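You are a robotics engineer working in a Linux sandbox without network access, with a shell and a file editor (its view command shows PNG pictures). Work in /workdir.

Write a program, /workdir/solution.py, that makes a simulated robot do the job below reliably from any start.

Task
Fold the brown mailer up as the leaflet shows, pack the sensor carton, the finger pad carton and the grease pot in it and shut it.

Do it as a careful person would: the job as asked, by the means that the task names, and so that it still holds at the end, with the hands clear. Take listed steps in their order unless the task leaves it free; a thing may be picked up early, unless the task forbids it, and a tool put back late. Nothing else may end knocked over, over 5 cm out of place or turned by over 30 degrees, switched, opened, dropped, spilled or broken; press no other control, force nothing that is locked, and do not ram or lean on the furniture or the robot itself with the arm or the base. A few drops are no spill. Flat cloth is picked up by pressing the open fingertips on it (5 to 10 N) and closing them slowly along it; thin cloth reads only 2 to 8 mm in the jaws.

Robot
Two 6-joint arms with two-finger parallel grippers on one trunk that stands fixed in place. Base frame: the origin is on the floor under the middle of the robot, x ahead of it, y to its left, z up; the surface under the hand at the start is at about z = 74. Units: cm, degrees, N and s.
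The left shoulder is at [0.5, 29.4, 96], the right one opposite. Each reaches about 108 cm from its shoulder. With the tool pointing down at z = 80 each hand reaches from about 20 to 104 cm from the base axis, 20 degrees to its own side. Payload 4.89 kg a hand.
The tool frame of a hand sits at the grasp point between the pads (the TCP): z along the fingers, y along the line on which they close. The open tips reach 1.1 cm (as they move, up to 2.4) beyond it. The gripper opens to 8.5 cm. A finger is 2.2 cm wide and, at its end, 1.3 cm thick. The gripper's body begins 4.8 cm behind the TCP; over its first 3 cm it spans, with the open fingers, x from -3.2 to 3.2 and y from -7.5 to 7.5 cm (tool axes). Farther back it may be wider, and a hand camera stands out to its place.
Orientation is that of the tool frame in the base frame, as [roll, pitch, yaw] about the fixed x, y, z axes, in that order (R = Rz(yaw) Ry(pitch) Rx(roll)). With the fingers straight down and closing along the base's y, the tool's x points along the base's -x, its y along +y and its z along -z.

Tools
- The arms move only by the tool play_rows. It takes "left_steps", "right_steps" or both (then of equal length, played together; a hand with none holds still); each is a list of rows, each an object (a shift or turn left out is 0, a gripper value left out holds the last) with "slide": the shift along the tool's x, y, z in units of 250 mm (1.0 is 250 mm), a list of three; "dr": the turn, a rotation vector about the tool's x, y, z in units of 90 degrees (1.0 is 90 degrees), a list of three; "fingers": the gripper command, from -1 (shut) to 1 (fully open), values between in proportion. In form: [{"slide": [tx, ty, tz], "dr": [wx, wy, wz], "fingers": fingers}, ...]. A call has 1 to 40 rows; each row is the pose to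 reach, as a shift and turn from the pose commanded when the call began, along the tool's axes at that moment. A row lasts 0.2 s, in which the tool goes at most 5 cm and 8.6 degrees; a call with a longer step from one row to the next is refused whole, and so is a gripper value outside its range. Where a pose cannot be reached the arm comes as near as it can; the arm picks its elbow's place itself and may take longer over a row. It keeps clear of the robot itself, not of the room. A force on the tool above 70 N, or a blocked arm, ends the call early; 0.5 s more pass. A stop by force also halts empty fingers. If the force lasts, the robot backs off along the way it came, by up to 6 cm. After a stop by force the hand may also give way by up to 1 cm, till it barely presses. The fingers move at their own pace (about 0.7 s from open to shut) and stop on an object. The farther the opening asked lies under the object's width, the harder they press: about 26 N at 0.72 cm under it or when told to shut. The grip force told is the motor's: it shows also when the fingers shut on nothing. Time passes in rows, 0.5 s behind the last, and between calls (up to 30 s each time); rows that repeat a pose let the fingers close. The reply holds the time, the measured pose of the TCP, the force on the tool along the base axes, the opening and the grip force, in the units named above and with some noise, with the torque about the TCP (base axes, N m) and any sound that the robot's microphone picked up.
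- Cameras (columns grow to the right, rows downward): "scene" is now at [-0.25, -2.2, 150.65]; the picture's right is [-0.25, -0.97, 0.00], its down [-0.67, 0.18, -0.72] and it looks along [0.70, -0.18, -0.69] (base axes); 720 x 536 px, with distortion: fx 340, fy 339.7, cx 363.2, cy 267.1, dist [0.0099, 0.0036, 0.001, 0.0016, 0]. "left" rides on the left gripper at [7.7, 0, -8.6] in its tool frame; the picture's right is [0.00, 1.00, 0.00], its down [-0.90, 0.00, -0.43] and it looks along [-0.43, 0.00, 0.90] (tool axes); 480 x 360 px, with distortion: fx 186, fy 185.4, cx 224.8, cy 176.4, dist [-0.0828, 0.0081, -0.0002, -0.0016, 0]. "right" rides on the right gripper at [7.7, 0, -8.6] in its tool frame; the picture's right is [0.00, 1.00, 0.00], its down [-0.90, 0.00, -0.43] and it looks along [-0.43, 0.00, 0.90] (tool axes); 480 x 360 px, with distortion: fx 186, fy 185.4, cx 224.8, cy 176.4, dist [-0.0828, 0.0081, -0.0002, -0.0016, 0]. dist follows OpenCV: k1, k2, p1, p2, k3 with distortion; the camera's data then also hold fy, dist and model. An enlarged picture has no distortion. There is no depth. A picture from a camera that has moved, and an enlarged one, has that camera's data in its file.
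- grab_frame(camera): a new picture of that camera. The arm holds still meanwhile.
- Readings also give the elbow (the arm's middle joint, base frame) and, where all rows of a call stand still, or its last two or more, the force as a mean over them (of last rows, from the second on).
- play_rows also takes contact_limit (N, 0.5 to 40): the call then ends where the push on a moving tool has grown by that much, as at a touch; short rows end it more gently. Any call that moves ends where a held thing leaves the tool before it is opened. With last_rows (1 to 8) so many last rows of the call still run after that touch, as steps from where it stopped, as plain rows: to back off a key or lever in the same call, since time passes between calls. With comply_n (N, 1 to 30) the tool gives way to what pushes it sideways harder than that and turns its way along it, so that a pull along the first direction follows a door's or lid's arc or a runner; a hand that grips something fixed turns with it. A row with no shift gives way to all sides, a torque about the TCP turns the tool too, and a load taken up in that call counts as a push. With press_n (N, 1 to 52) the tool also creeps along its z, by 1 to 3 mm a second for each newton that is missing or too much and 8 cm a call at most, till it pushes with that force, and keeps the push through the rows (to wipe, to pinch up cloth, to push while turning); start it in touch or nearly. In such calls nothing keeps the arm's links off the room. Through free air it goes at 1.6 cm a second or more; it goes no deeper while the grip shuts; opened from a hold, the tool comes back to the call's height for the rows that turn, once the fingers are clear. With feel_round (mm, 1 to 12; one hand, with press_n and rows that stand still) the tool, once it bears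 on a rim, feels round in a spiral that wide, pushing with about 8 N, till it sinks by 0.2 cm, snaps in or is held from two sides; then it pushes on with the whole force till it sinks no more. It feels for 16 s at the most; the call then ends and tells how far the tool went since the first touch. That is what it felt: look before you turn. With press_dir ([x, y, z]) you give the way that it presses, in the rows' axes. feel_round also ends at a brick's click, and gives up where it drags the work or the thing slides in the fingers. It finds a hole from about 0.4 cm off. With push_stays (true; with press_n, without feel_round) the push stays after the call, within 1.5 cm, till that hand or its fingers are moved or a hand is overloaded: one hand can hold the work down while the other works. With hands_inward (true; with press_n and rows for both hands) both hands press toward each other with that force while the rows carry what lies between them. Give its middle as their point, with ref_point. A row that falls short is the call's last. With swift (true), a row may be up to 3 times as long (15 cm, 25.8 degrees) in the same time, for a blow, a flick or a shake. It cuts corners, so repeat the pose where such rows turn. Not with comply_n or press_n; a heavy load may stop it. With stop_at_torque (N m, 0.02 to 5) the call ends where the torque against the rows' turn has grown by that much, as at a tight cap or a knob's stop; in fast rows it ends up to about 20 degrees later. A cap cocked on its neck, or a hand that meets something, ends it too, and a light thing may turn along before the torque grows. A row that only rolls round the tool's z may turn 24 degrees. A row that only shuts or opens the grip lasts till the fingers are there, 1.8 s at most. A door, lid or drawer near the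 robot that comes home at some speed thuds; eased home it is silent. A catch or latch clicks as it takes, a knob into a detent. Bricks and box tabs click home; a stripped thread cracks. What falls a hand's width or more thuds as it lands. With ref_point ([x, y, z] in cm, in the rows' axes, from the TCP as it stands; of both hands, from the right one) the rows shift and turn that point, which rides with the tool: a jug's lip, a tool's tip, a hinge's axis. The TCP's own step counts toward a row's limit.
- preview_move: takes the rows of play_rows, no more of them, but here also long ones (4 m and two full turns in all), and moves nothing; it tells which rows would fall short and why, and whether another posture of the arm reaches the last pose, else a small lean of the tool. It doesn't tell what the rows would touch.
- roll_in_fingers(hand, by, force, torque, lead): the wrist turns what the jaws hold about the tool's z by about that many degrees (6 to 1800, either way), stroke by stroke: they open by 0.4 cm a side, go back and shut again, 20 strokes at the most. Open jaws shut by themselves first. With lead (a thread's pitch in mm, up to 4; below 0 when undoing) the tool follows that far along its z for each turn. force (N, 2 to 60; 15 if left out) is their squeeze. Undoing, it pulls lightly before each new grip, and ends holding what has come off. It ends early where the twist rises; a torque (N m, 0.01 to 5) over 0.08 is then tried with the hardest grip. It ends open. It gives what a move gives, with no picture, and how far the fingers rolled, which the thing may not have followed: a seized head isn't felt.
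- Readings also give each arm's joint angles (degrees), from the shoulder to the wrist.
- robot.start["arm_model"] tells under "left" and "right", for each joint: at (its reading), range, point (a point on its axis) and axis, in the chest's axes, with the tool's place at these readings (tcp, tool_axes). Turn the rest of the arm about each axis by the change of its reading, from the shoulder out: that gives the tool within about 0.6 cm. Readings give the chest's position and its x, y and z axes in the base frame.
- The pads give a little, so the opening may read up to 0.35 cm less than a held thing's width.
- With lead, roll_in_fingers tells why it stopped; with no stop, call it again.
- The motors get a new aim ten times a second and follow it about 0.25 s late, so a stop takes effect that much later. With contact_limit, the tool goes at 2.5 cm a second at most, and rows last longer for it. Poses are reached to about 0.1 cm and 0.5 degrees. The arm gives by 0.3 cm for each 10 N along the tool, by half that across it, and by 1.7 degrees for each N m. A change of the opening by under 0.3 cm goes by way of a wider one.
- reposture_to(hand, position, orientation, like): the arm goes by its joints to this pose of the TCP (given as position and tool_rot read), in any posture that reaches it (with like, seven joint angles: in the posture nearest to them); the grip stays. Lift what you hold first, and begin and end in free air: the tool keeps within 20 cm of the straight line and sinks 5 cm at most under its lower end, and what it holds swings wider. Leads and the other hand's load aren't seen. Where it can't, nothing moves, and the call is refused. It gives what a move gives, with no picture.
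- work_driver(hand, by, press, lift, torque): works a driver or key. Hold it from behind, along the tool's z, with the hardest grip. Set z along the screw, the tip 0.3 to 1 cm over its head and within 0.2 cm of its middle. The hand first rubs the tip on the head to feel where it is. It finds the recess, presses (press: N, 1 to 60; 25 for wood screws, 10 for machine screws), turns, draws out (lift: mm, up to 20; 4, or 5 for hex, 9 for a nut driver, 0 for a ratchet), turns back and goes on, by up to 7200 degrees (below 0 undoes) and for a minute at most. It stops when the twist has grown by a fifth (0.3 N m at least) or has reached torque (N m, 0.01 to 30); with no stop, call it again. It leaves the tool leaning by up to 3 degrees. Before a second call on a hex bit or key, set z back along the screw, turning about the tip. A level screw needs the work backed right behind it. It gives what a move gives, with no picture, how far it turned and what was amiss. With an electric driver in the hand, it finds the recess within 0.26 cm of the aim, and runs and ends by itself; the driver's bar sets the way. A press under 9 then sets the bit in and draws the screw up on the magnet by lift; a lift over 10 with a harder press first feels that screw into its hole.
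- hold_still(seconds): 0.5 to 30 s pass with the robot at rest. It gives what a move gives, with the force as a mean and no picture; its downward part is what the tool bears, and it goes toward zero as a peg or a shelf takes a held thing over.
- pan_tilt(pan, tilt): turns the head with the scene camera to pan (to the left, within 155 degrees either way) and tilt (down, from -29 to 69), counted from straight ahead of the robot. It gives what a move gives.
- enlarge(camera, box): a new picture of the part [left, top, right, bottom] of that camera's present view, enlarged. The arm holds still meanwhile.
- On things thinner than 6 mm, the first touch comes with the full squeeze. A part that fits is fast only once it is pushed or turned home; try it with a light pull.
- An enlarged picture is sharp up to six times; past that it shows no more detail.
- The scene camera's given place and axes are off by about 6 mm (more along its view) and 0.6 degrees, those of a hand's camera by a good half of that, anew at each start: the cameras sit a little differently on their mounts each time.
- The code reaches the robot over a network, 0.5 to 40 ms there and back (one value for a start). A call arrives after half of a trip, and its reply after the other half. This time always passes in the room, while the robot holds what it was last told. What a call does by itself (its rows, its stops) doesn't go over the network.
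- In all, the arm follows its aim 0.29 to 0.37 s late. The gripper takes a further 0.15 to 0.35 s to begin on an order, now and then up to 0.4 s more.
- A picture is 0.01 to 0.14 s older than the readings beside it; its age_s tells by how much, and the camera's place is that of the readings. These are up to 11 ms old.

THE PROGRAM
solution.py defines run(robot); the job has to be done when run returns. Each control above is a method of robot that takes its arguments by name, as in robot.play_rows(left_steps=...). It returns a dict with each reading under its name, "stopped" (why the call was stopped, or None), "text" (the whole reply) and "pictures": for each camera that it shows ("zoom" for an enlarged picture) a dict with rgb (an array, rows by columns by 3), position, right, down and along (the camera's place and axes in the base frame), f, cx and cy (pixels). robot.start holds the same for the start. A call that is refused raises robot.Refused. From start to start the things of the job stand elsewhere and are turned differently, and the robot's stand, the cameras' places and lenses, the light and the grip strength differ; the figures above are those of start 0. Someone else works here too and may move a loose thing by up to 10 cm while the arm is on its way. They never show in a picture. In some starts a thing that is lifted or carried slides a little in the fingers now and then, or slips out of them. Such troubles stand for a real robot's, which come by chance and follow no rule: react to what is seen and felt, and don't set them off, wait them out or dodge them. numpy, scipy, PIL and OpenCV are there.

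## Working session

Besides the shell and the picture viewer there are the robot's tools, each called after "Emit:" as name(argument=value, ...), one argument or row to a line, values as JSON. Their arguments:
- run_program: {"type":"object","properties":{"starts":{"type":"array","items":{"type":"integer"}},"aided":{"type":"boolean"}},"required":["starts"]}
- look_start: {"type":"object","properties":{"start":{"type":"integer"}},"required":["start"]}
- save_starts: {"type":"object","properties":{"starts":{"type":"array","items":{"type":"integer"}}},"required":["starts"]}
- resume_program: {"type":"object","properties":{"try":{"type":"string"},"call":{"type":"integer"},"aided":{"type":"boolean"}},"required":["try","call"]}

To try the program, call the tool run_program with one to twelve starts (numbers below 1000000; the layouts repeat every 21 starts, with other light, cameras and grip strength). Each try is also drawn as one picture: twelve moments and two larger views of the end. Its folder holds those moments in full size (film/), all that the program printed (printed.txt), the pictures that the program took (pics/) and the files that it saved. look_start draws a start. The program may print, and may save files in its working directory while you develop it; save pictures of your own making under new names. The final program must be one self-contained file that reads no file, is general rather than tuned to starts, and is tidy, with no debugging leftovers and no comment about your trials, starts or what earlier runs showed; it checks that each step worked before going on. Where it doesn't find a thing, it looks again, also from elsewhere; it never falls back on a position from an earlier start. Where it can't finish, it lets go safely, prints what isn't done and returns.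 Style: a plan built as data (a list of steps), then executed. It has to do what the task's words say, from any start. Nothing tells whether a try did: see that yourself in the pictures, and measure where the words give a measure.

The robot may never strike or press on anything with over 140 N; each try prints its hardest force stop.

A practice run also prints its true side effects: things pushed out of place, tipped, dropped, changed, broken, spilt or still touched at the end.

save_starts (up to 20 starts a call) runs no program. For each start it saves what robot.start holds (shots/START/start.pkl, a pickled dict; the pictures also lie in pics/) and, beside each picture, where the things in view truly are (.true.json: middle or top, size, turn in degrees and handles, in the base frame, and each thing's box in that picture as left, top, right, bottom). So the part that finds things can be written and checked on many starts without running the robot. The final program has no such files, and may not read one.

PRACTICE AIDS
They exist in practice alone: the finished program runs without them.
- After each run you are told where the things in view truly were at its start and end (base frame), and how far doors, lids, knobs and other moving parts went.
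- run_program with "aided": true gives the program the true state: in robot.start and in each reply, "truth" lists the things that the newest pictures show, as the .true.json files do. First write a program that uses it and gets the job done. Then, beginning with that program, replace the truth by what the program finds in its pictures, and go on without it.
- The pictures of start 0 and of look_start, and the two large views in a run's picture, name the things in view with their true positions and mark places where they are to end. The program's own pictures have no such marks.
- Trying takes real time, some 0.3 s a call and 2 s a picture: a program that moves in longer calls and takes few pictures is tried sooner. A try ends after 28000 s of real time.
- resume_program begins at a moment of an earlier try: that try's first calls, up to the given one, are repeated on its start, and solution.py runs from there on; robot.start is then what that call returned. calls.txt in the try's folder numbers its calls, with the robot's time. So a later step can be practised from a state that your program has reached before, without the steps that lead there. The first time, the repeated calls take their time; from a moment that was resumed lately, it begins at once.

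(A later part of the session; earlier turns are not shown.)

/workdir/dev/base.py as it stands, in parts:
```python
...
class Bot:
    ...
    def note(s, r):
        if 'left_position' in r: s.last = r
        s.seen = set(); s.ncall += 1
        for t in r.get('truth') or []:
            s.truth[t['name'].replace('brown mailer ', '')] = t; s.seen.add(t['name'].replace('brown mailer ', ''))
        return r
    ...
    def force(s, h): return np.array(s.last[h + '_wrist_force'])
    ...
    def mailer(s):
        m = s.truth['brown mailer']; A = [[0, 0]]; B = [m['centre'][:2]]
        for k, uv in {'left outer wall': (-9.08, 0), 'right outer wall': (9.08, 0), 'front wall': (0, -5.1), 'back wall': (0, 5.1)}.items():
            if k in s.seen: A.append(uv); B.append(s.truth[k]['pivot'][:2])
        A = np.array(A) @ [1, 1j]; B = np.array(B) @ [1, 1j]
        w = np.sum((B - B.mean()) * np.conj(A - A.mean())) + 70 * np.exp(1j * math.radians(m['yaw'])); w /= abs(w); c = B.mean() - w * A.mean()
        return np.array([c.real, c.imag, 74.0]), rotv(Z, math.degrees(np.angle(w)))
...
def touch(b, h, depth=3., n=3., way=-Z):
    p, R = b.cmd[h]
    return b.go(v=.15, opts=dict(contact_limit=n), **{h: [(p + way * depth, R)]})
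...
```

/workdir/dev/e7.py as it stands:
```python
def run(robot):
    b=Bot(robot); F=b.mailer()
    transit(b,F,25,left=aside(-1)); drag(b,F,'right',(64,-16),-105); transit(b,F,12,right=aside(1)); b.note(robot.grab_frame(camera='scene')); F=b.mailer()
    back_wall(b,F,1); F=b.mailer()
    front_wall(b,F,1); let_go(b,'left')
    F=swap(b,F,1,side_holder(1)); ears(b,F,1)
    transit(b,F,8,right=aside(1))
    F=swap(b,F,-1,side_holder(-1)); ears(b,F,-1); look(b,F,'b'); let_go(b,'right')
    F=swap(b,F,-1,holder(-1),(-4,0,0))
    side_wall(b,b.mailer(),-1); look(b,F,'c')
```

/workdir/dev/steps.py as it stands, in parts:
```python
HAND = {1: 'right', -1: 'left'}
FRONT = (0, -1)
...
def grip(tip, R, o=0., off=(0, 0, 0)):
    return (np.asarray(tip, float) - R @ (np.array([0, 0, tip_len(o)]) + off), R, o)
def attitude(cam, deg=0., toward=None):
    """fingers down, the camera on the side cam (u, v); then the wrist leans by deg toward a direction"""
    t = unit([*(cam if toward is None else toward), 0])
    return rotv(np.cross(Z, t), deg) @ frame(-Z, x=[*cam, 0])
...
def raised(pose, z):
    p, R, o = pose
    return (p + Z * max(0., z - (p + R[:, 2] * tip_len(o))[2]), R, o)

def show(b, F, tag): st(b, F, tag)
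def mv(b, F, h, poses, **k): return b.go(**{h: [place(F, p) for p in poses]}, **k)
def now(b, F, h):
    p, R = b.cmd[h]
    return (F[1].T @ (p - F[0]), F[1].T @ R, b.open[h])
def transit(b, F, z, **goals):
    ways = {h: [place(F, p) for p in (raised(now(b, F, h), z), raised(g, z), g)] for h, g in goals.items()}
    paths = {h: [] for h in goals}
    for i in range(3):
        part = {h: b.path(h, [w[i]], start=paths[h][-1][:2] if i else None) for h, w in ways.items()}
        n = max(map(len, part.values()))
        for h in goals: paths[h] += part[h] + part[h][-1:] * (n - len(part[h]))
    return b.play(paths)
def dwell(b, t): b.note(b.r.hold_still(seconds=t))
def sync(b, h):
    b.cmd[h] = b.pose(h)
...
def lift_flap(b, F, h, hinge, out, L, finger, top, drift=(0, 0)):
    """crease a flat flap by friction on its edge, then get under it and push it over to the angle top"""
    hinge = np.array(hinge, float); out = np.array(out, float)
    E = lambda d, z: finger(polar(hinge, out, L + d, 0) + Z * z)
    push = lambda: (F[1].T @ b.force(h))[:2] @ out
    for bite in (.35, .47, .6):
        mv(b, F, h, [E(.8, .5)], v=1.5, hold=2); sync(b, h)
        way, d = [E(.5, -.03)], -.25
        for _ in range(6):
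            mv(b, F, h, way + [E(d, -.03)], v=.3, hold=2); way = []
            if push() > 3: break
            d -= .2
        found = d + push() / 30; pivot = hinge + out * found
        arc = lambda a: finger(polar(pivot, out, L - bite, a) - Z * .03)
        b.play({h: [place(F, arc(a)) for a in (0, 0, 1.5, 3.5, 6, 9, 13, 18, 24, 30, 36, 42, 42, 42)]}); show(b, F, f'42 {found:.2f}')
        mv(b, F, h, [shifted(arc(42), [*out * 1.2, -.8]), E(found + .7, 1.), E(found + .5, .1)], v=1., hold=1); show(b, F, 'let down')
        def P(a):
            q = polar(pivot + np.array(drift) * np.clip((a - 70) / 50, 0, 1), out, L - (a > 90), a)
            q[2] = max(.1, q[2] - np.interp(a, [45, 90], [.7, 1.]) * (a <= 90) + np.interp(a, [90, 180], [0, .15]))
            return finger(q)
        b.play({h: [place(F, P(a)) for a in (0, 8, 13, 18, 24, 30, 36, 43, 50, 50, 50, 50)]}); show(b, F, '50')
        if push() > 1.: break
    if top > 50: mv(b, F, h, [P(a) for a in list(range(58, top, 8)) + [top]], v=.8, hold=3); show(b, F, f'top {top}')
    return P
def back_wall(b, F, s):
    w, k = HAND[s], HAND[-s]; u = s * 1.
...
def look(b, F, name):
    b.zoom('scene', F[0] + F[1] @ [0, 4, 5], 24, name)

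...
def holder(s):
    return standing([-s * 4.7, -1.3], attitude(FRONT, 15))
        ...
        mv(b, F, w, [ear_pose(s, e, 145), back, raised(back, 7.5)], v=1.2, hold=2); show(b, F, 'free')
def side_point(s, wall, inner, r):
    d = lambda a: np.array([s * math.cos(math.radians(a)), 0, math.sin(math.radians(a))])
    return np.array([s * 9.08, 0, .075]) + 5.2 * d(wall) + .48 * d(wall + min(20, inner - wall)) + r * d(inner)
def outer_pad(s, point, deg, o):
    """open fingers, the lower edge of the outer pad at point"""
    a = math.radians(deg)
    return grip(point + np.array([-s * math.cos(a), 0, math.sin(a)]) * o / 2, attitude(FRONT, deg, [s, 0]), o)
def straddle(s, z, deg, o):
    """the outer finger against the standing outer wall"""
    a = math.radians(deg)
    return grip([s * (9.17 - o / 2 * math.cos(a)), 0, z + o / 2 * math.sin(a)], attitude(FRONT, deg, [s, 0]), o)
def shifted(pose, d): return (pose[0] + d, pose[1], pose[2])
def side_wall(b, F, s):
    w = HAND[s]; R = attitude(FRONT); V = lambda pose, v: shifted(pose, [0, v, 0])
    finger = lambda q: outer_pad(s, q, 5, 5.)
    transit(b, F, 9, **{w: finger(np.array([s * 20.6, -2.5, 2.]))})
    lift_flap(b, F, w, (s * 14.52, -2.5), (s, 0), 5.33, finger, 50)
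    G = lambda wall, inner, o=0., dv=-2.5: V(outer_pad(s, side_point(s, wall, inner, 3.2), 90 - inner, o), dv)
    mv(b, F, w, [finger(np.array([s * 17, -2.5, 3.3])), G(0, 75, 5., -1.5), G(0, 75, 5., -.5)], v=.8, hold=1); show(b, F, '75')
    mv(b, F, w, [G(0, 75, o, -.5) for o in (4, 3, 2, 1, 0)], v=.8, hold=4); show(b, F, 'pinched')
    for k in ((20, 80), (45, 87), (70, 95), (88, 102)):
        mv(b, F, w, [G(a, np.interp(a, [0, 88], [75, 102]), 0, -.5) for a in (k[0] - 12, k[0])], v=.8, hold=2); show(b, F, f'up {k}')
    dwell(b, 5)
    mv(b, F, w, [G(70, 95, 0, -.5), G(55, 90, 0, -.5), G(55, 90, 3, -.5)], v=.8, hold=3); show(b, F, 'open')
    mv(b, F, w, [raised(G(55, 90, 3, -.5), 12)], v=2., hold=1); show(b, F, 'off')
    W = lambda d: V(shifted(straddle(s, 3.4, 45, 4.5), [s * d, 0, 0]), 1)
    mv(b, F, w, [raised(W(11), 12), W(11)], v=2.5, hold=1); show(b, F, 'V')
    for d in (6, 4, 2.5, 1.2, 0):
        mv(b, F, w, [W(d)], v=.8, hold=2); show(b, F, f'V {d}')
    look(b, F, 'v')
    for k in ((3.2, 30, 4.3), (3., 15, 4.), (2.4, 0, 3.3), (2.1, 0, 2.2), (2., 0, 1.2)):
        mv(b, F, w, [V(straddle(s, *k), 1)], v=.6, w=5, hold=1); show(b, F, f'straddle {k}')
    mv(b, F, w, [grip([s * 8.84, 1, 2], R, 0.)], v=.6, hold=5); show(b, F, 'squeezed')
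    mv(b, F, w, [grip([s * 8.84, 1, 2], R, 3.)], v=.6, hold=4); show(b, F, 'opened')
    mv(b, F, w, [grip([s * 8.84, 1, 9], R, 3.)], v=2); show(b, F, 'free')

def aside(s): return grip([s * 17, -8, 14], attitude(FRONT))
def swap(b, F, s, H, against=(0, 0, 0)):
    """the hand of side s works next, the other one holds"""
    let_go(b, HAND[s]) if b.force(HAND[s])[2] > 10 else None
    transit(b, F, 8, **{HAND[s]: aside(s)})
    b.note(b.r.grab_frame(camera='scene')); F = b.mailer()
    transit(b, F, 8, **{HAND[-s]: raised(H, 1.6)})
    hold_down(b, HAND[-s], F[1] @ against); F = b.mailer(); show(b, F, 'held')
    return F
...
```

```bash
cd /workdir
python3 - <<'E'
s=open('dev/steps.py').read()
a=s.index("def side_point"); e=s.index("def outer_pad"); s=s[:a]+s[e:]
s=s.replace("    return P\n","    P.found = found\n    return P\n")
a=s.index("def side_wall"); e=s.index("def aside")
s=s[:a]+'''def side_wall(b, F, s):
    w = HAND[s]; R = attitude(FRONT); V = lambda pose, v: shifted(pose, [0, v, 0])
    finger = lambda q: outer_pad(s, q, 5, 5.)
    transit(b, F, 9, **{w: finger(np.array([s * 20.6, -2.5, 2.]))})
    found = lift_flap(b, F, w, (s * 14.52, -2.5), (s, 0), 5.33, finger, 50).found
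    D = lambda a: np.array([s * math.cos(math.radians(a)), 0, math.sin(math.radians(a))])
    def G(wall, inner, d, o=0., r=1.):
        return outer_pad(s, np.array([s * 9.08, -.5, .075]) + d * D(wall) + r * D(inner), 90 - inner, o)
    mv(b, F, w, [G(0, 58, 5.7, 5, 3.6), G(0, 66, 5.7, 4, 2.8)], v=.8, hold=1); show(b, F, '66')
    mv(b, F, w, [G(0, 66, 5.7, 3, 1.8)] + [G(0, 66, 5.7, o) for o in (2, 1, 0)], v=.8, hold=4); show(b, F, 'pinched')
    mv(b, F, w, [G(a, a + 66, 5.65) for a in (12, 24, 35)], v=.8, hold=2); show(b, F, 'lifted')
    most = 0
    for k in range(8):
        mv(b, F, w, [G(35, 104 + 2 * k, 5.2 - .2 * k)], v=.5, hold=2); show(b, F, f"press {k} {b.last['%s_opening' % w]}")
        push = (F[1].T @ b.force(w)) @ D(35)
        if push < most - 2 or push > 35: break
        most = max(most, push)
    mv(b, F, w, [G(35, 115, 5.1)], v=.5, hold=1); dwell(b, 3); show(b, F, 'eased')
    mv(b, F, w, [G(50, 110, 5.3), G(70, 105, 5.4), G(90, 102, 5.5)], v=.8, hold=1); dwell(b, 4); show(b, F, 'up')
    mv(b, F, w, [G(70, 105, 5.4), G(52, 105, 5.4), G(52, 105, 5.4, 3)], v=.8, hold=3); show(b, F, 'open')
    mv(b, F, w, [G(52, 105, 5.4, 3, 7)], v=2., hold=1); show(b, F, 'off')
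    W = lambda d: V(shifted(straddle(s, 3.4, 45, 4.5), [s * d, 0, 0]), 1)
    mv(b, F, w, [raised(W(9), 11), W(9)], v=2.5, hold=1); show(b, F, 'V')
    for d in (4, 2, 0):
        mv(b, F, w, [W(d)], v=.8, hold=2); show(b, F, f'V {d}')
    for k in ((3.2, 30, 4.3), (3., 15, 4.), (2.4, 0, 3.3), (2.1, 0, 2.2), (2., 0, 1.2)):
        mv(b, F, w, [V(straddle(s, *k), 1)], v=.6, w=5, hold=1); show(b, F, f'straddle {k}')
    mv(b, F, w, [grip([s * 8.84, 1, 2], R, 0.)], v=.6, hold=5); show(b, F, 'squeezed')
    mv(b, F, w, [grip([s * 8.84, 1, 2], R, 3.)], v=.6, hold=4); show(b, F, 'opened')
    mv(b, F, w, [grip([s * 8.84, 1, 9], R, 3.)], v=2); show(b, F, 'free')

'''+s[e:]
open('dev/steps.py','w').write(s)
E
cat > dev/e8.py <<'E'
def run(robot):
    b=Bot(robot); b.note(robot.grab_frame(camera='scene')); F=b.mailer(); R=attitude(FRONT)
    b.open['right']=0.
    transit(b,F,9,left=aside(-1))
    F=swap(b,F,1,holder(1),(4,0,0))
    side_wall(b,b.mailer(),1); look(b,F,'c'); F=b.mailer()
    mv(b,F,'right',[grip([8.84,1,9],R,0)],hold=3)
    for z in (4.8,4.2,3.4,2.6,1.8,1.2,.5):
        mv(b,F,'right',[grip([12.8,0,max(z,now(b,F,'right')[0][2]-2.4)],R,0),grip([12.8,0,z],R,0)],v=2,hold=1); sync(b,'right')
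        touch(b,'right',3.5,2.,F[1]@[-1,0,0]); show(b,F,f'probe {z}')
E
./mk dev/base.py dev/kin.py dev/model.py dev/steps.py dev/e7.py && python3 dev/fake.py 10 64 -16 -105; ./mk dev/base.py dev/kin.py dev/model.py dev/steps.py dev/e8.py; tail -2 runs/027_start10/calls.txt
```

```text
129 325.4 s grab_frame
130 325.4 s enlargeTraceback (most recent call last):
  File "/workdir/dev/fake.py", line 35, in <module>
    m.run(Fake()); print('dry run ok'); os.system('grep CHECK /tmp/fake/log.txt')
    ~~~~~^^^^^^^^
  File "/workdir/solution.py", line 425, in run
    side_wall(b,b.mailer(),-1); look(b,F,'c')
    ~~~~~~~~~^^^^^^^^^^^^^^^^^
  File "/workdir/solution.py", line 377, in side_wall
    mv(b, F, w, [G(35, 104 + 2 * k, 5.2 - .2 * k)], v=.5, hold=2); show(b, F, f"press {k} {b.last['%s_opening' % w]}")
    ~~^^^^^^^^^^^^^^^^^^^^^^^^^^^^^^^^^^^^^^^^^^^^^^^^^^^^^^^^^^^
  File "/workdir/solution.py", line 237, in mv
    def mv(b, F, h, poses, **k): return b.go(**{h: [place(F, p) for p in poses]}, **k)
                                        ~~~~^^^^^^^^^^^^^^^^^^^^^^^^^^^^^^^^^^^^^^^^^^
  File "/workdir/solution.py", line 79, in go
    return s.play(paths, **(opts or {}))
           ~~~~~~^^^^^^^^^^^^^^^^^^^^^^^
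  File "/workdir/solution.py", line 47, in play
    if w['gap'] < -1 or w['spare'] < 0 or w['roll'] > 175: raise RuntimeError(str(w))
                                                           ^^^^^^^^^^^^^^^^^^^^^^^^^^
RuntimeError: {'gap': -1.6552143137736124, 'spare': 10.345304754415565, 'roll': 23.74849086122437}
```

```bash
cd /workdir && ls && ls dev && cat dev/base.py dev/kin.py dev/model.py
```

```text
__pycache__
bev.py
dev
dt
geo0.py
lg
m0.png
m1.png
mk
mont.py
pics
rect.py
rect_raw.png
runs
shots
show_true.py
solution.py
start0
v.png
v2.png
base.py
design.py
e1.py
e2.py
e3.py
e4.py
e5.py
e6.py
e7.py
e8.py
fake.py
kin.py
model.py
steps.py
t1.py
t2.py
t3.py
t4.py
import math, time
import numpy as np
import cv2
from scipy.spatial.transform import Rotation as Rot
from PIL import Image

HANDS = ('left', 'right')
Z = np.array([0., 0., 1.])
def unit(v):
    v = np.asarray(v, float); return v / np.linalg.norm(v)
def rotv(axis, deg):
    return Rot.from_rotvec(unit(axis) * math.radians(deg)).as_matrix()
def rot_angle(A, B):
    return math.degrees(np.linalg.norm(Rot.from_matrix(A.T @ B).as_rotvec()))
def slerp(A, B, s):
    return A @ Rot.from_rotvec(Rot.from_matrix(A.T @ B).as_rotvec() * s).as_matrix()
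def frame(z, x=None, y=None):
    z = unit(z)
    if x is not None:
        x = unit(np.asarray(x, float) - z * np.dot(x, z)); y = np.cross(z, x)
    else:
        y = unit(np.asarray(y, float) - z * np.dot(y, z)); x = np.cross(y, z)
    return np.column_stack([x, y, z])
def tip_len(opening):
    # how far the finger ends reach beyond the TCP
    return math.sqrt(5.715 ** 2 - (opening / 2 - .6) ** 2) - 3.283

class Bot:
    def __init__(s, robot):
        s.ncall = -1; s.scene = robot.start.get('pictures', {}).get('scene'); s.r = robot; s.last = robot.start; s.cmd = {}; s.open = {}; s.truth = {}
        s.note(robot.start)
        for h in HANDS:
            s.cmd[h] = s.pose(h); s.open[h] = min(8.5, s.last[h + '_opening'])
    def note(s, r):
        if 'left_position' in r: s.last = r
        s.seen = set(); s.ncall += 1
        for t in r.get('truth') or []:
            s.truth[t['name'].replace('brown mailer ', '')] = t; s.seen.add(t['name'].replace('brown mailer ', ''))
        return r
    def pose(s, h):
        return np.array(s.last[h + '_position'], float), Rot.from_euler('xyz', s.last[h + '_tool_rot'], degrees=True).as_matrix()
    def force(s, h): return np.array(s.last[h + '_wrist_force'])
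    def play(s, paths, **kw):
        """paths: hand -> list of (p, R, opening), one per row"""
        w = check(s, paths)
        if w['gap'] < 1 or w['spare'] < 1.5 or w['roll'] > 170: log('CHECK', w)
        if w['gap'] < -1 or w['spare'] < 0 or w['roll'] > 175: raise RuntimeError(str(w))
        n = max(len(v) for v in paths.values())
        paths = {h: v + [v[-1]] * (n - len(v)) for h, v in paths.items()}
        for a in range(0, n, 40):
            args = {}
            for h, v in paths.items():
                p0, R0 = s.cmd[h]; rows = []
                for p, R, o in v[a:a + 40]:
                    row = {'slide': (R0.T @ (p - p0) / 25).tolist(), 'dr': (Rot.from_matrix(R0.T @ R).as_rotvec() / (math.pi / 2)).tolist()}
                    if o is not None: row['fingers'] = float(np.clip(o / 4.25 - 1, -1, 1))
                    rows.append(row)
                args[h + '_steps'] = rows
            r = s.note(s.r.play_rows(**args, **kw))
            for h, v in paths.items():
                p, R, o = v[a:a + 40][-1]
                s.cmd[h] = s.pose(h) if r['stopped'] or 'press_n' in kw else (p, R)
                if o is not None: s.open[h] = o
            extra = [l for l in r['text'].split('\n') if not l.startswith(('t:', 'left_', 'right_', 'chest', 'head', 'left joints', 'right joints', 'stopped'))]
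            if extra: log('   !!', ' | '.join(extra)[:300])
            if r['stopped']: break
        return r
    def path(s, h, way, v=4.5, w=8., start=None):
        p0, R0 = start or s.cmd[h]; out = []
        for wp in way:
            p, R = np.asarray(wp[0], float), wp[1]; o = wp[2] if len(wp) > 2 else None
            n = max(1, math.ceil(max(np.linalg.norm(p - p0) / v, rot_angle(R0, R) / w) - 1e-6))
            out += [(p0 + (p - p0) * k / n, slerp(R0, R, k / n), o) for k in range(1, n + 1)]
            p0, R0 = p, R
        return out
    def go(s, v=4.5, w=8., hold=0, opts=None, **ways):
        paths = {h: s.path(h, way, v, w) for h, way in ways.items()}
        for h in paths: paths[h] += [paths[h][-1]] * hold
        return s.play(paths, **(opts or {}))
    def mailer(s):
        m = s.truth['brown mailer']; A = [[0, 0]]; B = [m['centre'][:2]]
        for k, uv in {'left outer wall': (-9.08, 0), 'right outer wall': (9.08, 0), 'front wall': (0, -5.1), 'back wall': (0, 5.1)}.items():
            if k in s.seen: A.append(uv); B.append(s.truth[k]['pivot'][:2])
        A = np.array(A) @ [1, 1j]; B = np.array(B) @ [1, 1j]
        w = np.sum((B - B.mean()) * np.conj(A - A.mean())) + 70 * np.exp(1j * math.radians(m['yaw'])); w /= abs(w); c = B.mean() - w * A.mean()
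        return np.array([c.real, c.imag, 74.0]), rotv(Z, math.degrees(np.angle(w)))
    def angles(s):
        ab = lambda k: ''.join(w[0] for w in k.split()).upper()
        m = s.truth['brown mailer']
        return ' '.join(f"{ab(k)}={t['now']:.0f}" + ('' if k in s.seen else '?') for k, t in sorted(s.truth.items()) if 'now' in t and abs(t['now']) > .5) + f" M={m['centre']} {m['yaw']} t{m['tilt']}"
    def zoom(s, cam, pt, half, name=None):
        c = s.scene if cam == 'scene' and s.scene else s.note(s.r.grab_frame(camera=cam))['pictures'][cam]
        if cam == 'scene': s.scene = c
        d = np.asarray(pt) - c['position']; z = d @ c['along']
        x = c['cx'] + c['f'] * (d @ c['right']) / z; y = c['cy'] + c['f'] * (d @ c['down']) / z; hw = c['f'] * half / z
        H, W = c['rgb'].shape[:2]
        box = [int(max(0, x - hw)), int(max(0, y - hw * .75)), int(min(W, x + hw)), int(min(H, y + hw * .75))]
        r = s.r.enlarge(camera=cam, box=box); s.ncall += 1
        if name: Image.fromarray(r['pictures']['zoom']['rgb']).save(name + '.png')
        return r['pictures']['zoom']

def tool(F, tip, z, x=None, y=None, o=0., off=(0, 0, 0)):
    """pose whose finger end (plus off, tool axes) is at tip; all in frame F"""
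    c, M = F
    R = M @ frame(z, x=x, y=y)
    return (c + M @ np.asarray(tip, float) - R @ (np.array([0, 0, tip_len(o)]) + off), R, o)
def lean(deg, toward):
    """tool axis for a hand whose wrist leans by deg toward a level direction"""
    t = unit(list(toward) + [0]) if len(toward) == 2 else unit(toward); a = math.radians(deg)
    return -(Z * math.cos(a) + t * math.sin(a))
LOG = open('log.txt', 'w')
def log(*a):
    print(*a, file=LOG, flush=True)
def f1(v): return '[' + ' '.join(f'{x:.1f}' for x in v) + ']'
def f2(v): return '[' + ' '.join(f'{x:.2f}' for x in v) + ']'
def st(b, F, tag=''):
    c, M = F; out = []
    for h in HANDS:
        p, R = b.pose(h); o = b.last[h + '_opening']
        out.append(f"{h[0]}:{f2(M.T @ (p + R[:, 2] * tip_len(o) - c))} F{f1(M.T @ b.force(h))}")
    log(f"#{b.ncall} {b.last['t']:.0f}s {tag}", *out, (b.last['stopped'] or '')[:40], b.angles())
up = lambda t, d: (t[0] + Z * d, t[1], t[2])
def touch(b, h, depth=3., n=3., way=-Z):
    p, R = b.cmd[h]
    return b.go(v=.15, opts=dict(contact_limit=n), **{h: [(p + way * depth, R)]})
def press(b, h, n):
    touch(b, h); p, R = b.cmd[h]
    return b.go(v=.25, hold=1, **{h: [(p - Z * n / 33, R)]})
def press(b, h, n):
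    touch(b, h); p, R = b.cmd[h]
    return b.go(hold=6, opts=dict(press_n=n, push_stays=True, press_dir=(R.T @ -Z).tolist()), **{h: [(p, R)]})

SIDE = {'left': 1., 'right': -1.}
def arm_links(h, p, R):
    """Joint places of an arm for a tool pose: (reach to spare in cm, wrist roll, wrist bend, points)"""
    s = SIDE[h]; B = np.array([6., 42. * s, 96.]); z = R[:, 2]
    W = p - 24.2 * z; d = W - B; rho = math.hypot(d[0], d[1])
    th = math.atan2(d[1], d[0]) + s * math.asin(min(1., 13.4 / rho))
    r = np.array([math.cos(th), math.sin(th), 0.]); n = np.array([-r[1], r[0], 0.])
    a6 = np.cross(z, n); bend = np.linalg.norm(a6); a6 /= bend
    W2 = W - 10 * a6; W1 = W2 + s * 12.7 * n
    x, y = (W1 - B) @ r, W1[2] - B[2]; D = math.hypot(x, y)
    lift = math.atan2(y, x) + math.acos(np.clip((42.5 ** 2 + D * D - 39.2 ** 2) / (85 * D), -1, 1))
    E = B + 42.5 * (r * math.cos(lift) + Z * math.sin(lift)) - s * .7 * n
    roll = s * math.degrees(math.atan2(np.cross(-a6, R[:, 0]) @ -z, -a6 @ R[:, 0]))
    fore = math.atan2(W1[2] - E[2], (W1 - E) @ r)
    j5 = math.degrees(math.atan2(a6[2], a6 @ r) - fore) + 90
    return dict(spare=81.7 - D, roll=roll, bend=math.degrees(math.asin(min(1., bend))), j5=j5, B=B, E=E, W1=W1, W2=W2, W=W, n=n * s, a6=a6)
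def hand_balls(o):
    t = tip_len(o); w = o / 2
    b = [(0, 0, -8.5, 3.9), (0, 0, -5.5, 2.2), (7.7, 0, -9.3, 2.4), (7.7, 1., -9.3, 2.2), (7.7, -1., -9.3, 2.2), (5, 0, -11, 1.6), (-4.2, 0, -7.8, 2.), (-4.2, 0, -10, 2.)]
    for s in (1, -1):
        b += [(0, s * (w + .5), t - 1., 1.2), (0, s * (w + .6), t - 2.8, 1.3), (0, s * (w + 1.6), t - 5., 1.7), (0, s * 5.9, -3., 1.7), (0, s * 5.9, -5.3, 1.7), (0, s * 5.6, -7.3, 1.7), (0, s * (w / 2 + 1), -4., 2.)]
    return np.array(b, float)
def arm_balls(h, p, R, o):
    k = arm_links(h, p, R); out = []
    for a, b, rad, n in [(k['B'] - 13.8 * k['n'], k['E'] - 13.1 * k['n'], 5.8, 8), (k['E'] - 13.1 * k['n'], k['E'], 5.8, 3), (k['E'], k['W1'], 4.4, 10), (k['W1'] + 2 * k['n'], k['W2'], 4.4, 5), (k['W2'] - 2.5 * k['a6'], k['W'], 4.4, 5), (k['W'] - 2.5 * R[:, 2], p - 11 * R[:, 2], 4.3, 6)]:
        out.append(np.column_stack([np.linspace(a, b, n), np.full(n, rad)]))
    hb = hand_balls(o)
    out.append(np.column_stack([p + hb[:, :3] @ R.T, hb[:, 3]]))
    return np.vstack(out), k
def gap(A, B):
    return float((np.linalg.norm(A[:, None, :3] - B[None, :, :3], axis=2) - A[:, None, 3] - B[None, :, 3]).min())
def check(b, paths):
    n = max(len(v) for v in paths.values()); o = dict(b.open); worst = dict(gap=99, spare=99, roll=0); prev = {}
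    for i in range(n):
        balls = {}
        for h in HANDS:
            v = paths.get(h); p, R, oo = v[min(i, len(v) - 1)] if v else (*b.cmd[h], None)
            if oo is not None: o[h] = oo
            balls[h], k = arm_balls(h, p, R, o[h])
            if v:
                worst['spare'] = min(worst['spare'], k['spare']); worst['roll'] = max(worst['roll'], abs(k['roll']), 999 if abs(k['roll'] - prev.get(h, k['roll'])) > 90 else 0); prev[h] = k['roll']
        worst['gap'] = min(worst['gap'], gap(balls['left'], balls['right']))
    return worst

def _mirror(half): return half + [(-u, v) for u, v in half[::-1]]
EAR = [(8.85, 5.3), (13.15, 5.3), (13.55, 5.75), (13.55, 8.5), (11.05, 10.0), (8.85, 10.15)]
WING = [(8.27, 10.6), (9.5, 11.0), (10.5, 11.85), (11.9, 13.6), (12.7, 15.0), (12.7, 18.45), (8.27, 20.0)]
# name: parent, a point of the crease, its axis, outline on the flat blank
PANELS = {
    'base': (None, None, None, _mirror([(9.08, -5.1), (9.08, 5.1)])),
    'front wall': ('base', (0, -5.1), (-1, 0), _mirror([(8.85, -5.1), (8.85, -10.3), (1.1, -10.3), (.8, -9.5), (.01, -9.2)])),
    'back wall': ('base', (0, 5.1), (1, 0), _mirror([(8.85, 5.1), (8.85, 10.28)])),
    'lid': ('back wall', (0, 10.28), (1, 0), _mirror([(8.27, 10.28), (8.27, 20.25)])),
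    'tuck flap': ('lid', (0, 20.25), (1, 0), _mirror([(7.9, 20.25), (7.9, 22.9), (7.6, 24.0), (6.8, 24.8), (5.7, 25.1)])),
}
for _h, _s in (('left', -1), ('right', 1)):
    for _n, _p, _u, _o in (('front ear', 'front wall', 8.85, [(u, -v) for u, v in EAR]), ('back ear', 'back wall', 8.85, EAR), ('lid wing', 'lid', 8.27, WING),
                           ('outer wall', 'base', 9.08, [(9.08, -5.22), (14.28, -5.22), (14.28, 5.22), (9.08, 5.22)]),
                           ('wall top', _h + ' outer wall', 14.28, [(14.28, -4.95), (14.76, -4.95), (14.76, 4.95), (14.28, 4.95)]),
                           ('inner wall', _h + ' wall top', 14.76, [(14.76, -4.95), (19.85, -4.63), (19.85, 4.63), (14.76, 4.95)])):
        PANELS[f'{_h} {_n}'] = (_p, (_s * _u, 0), (0, -_s), [(_s * u, v) for u, v in _o])
def panel_poses(ang):
    out = {}
    for name, (parent, pt, ax, _) in PANELS.items():
        if parent is None: out[name] = (np.eye(3), np.zeros(3)); continue
        R0, t0 = out[parent]; q = np.array([*pt, .075]); R = rotv([*ax, 0], ang.get(name, 0.))
        out[name] = (R0 @ R, R0 @ (q - R @ q) + t0)
    return out
def panel_polys(ang):
    return {n: np.array([(u, v, .075) for u, v in PANELS[n][3]]) @ R.T + t for n, (R, t) in panel_poses(ang).items()}
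```

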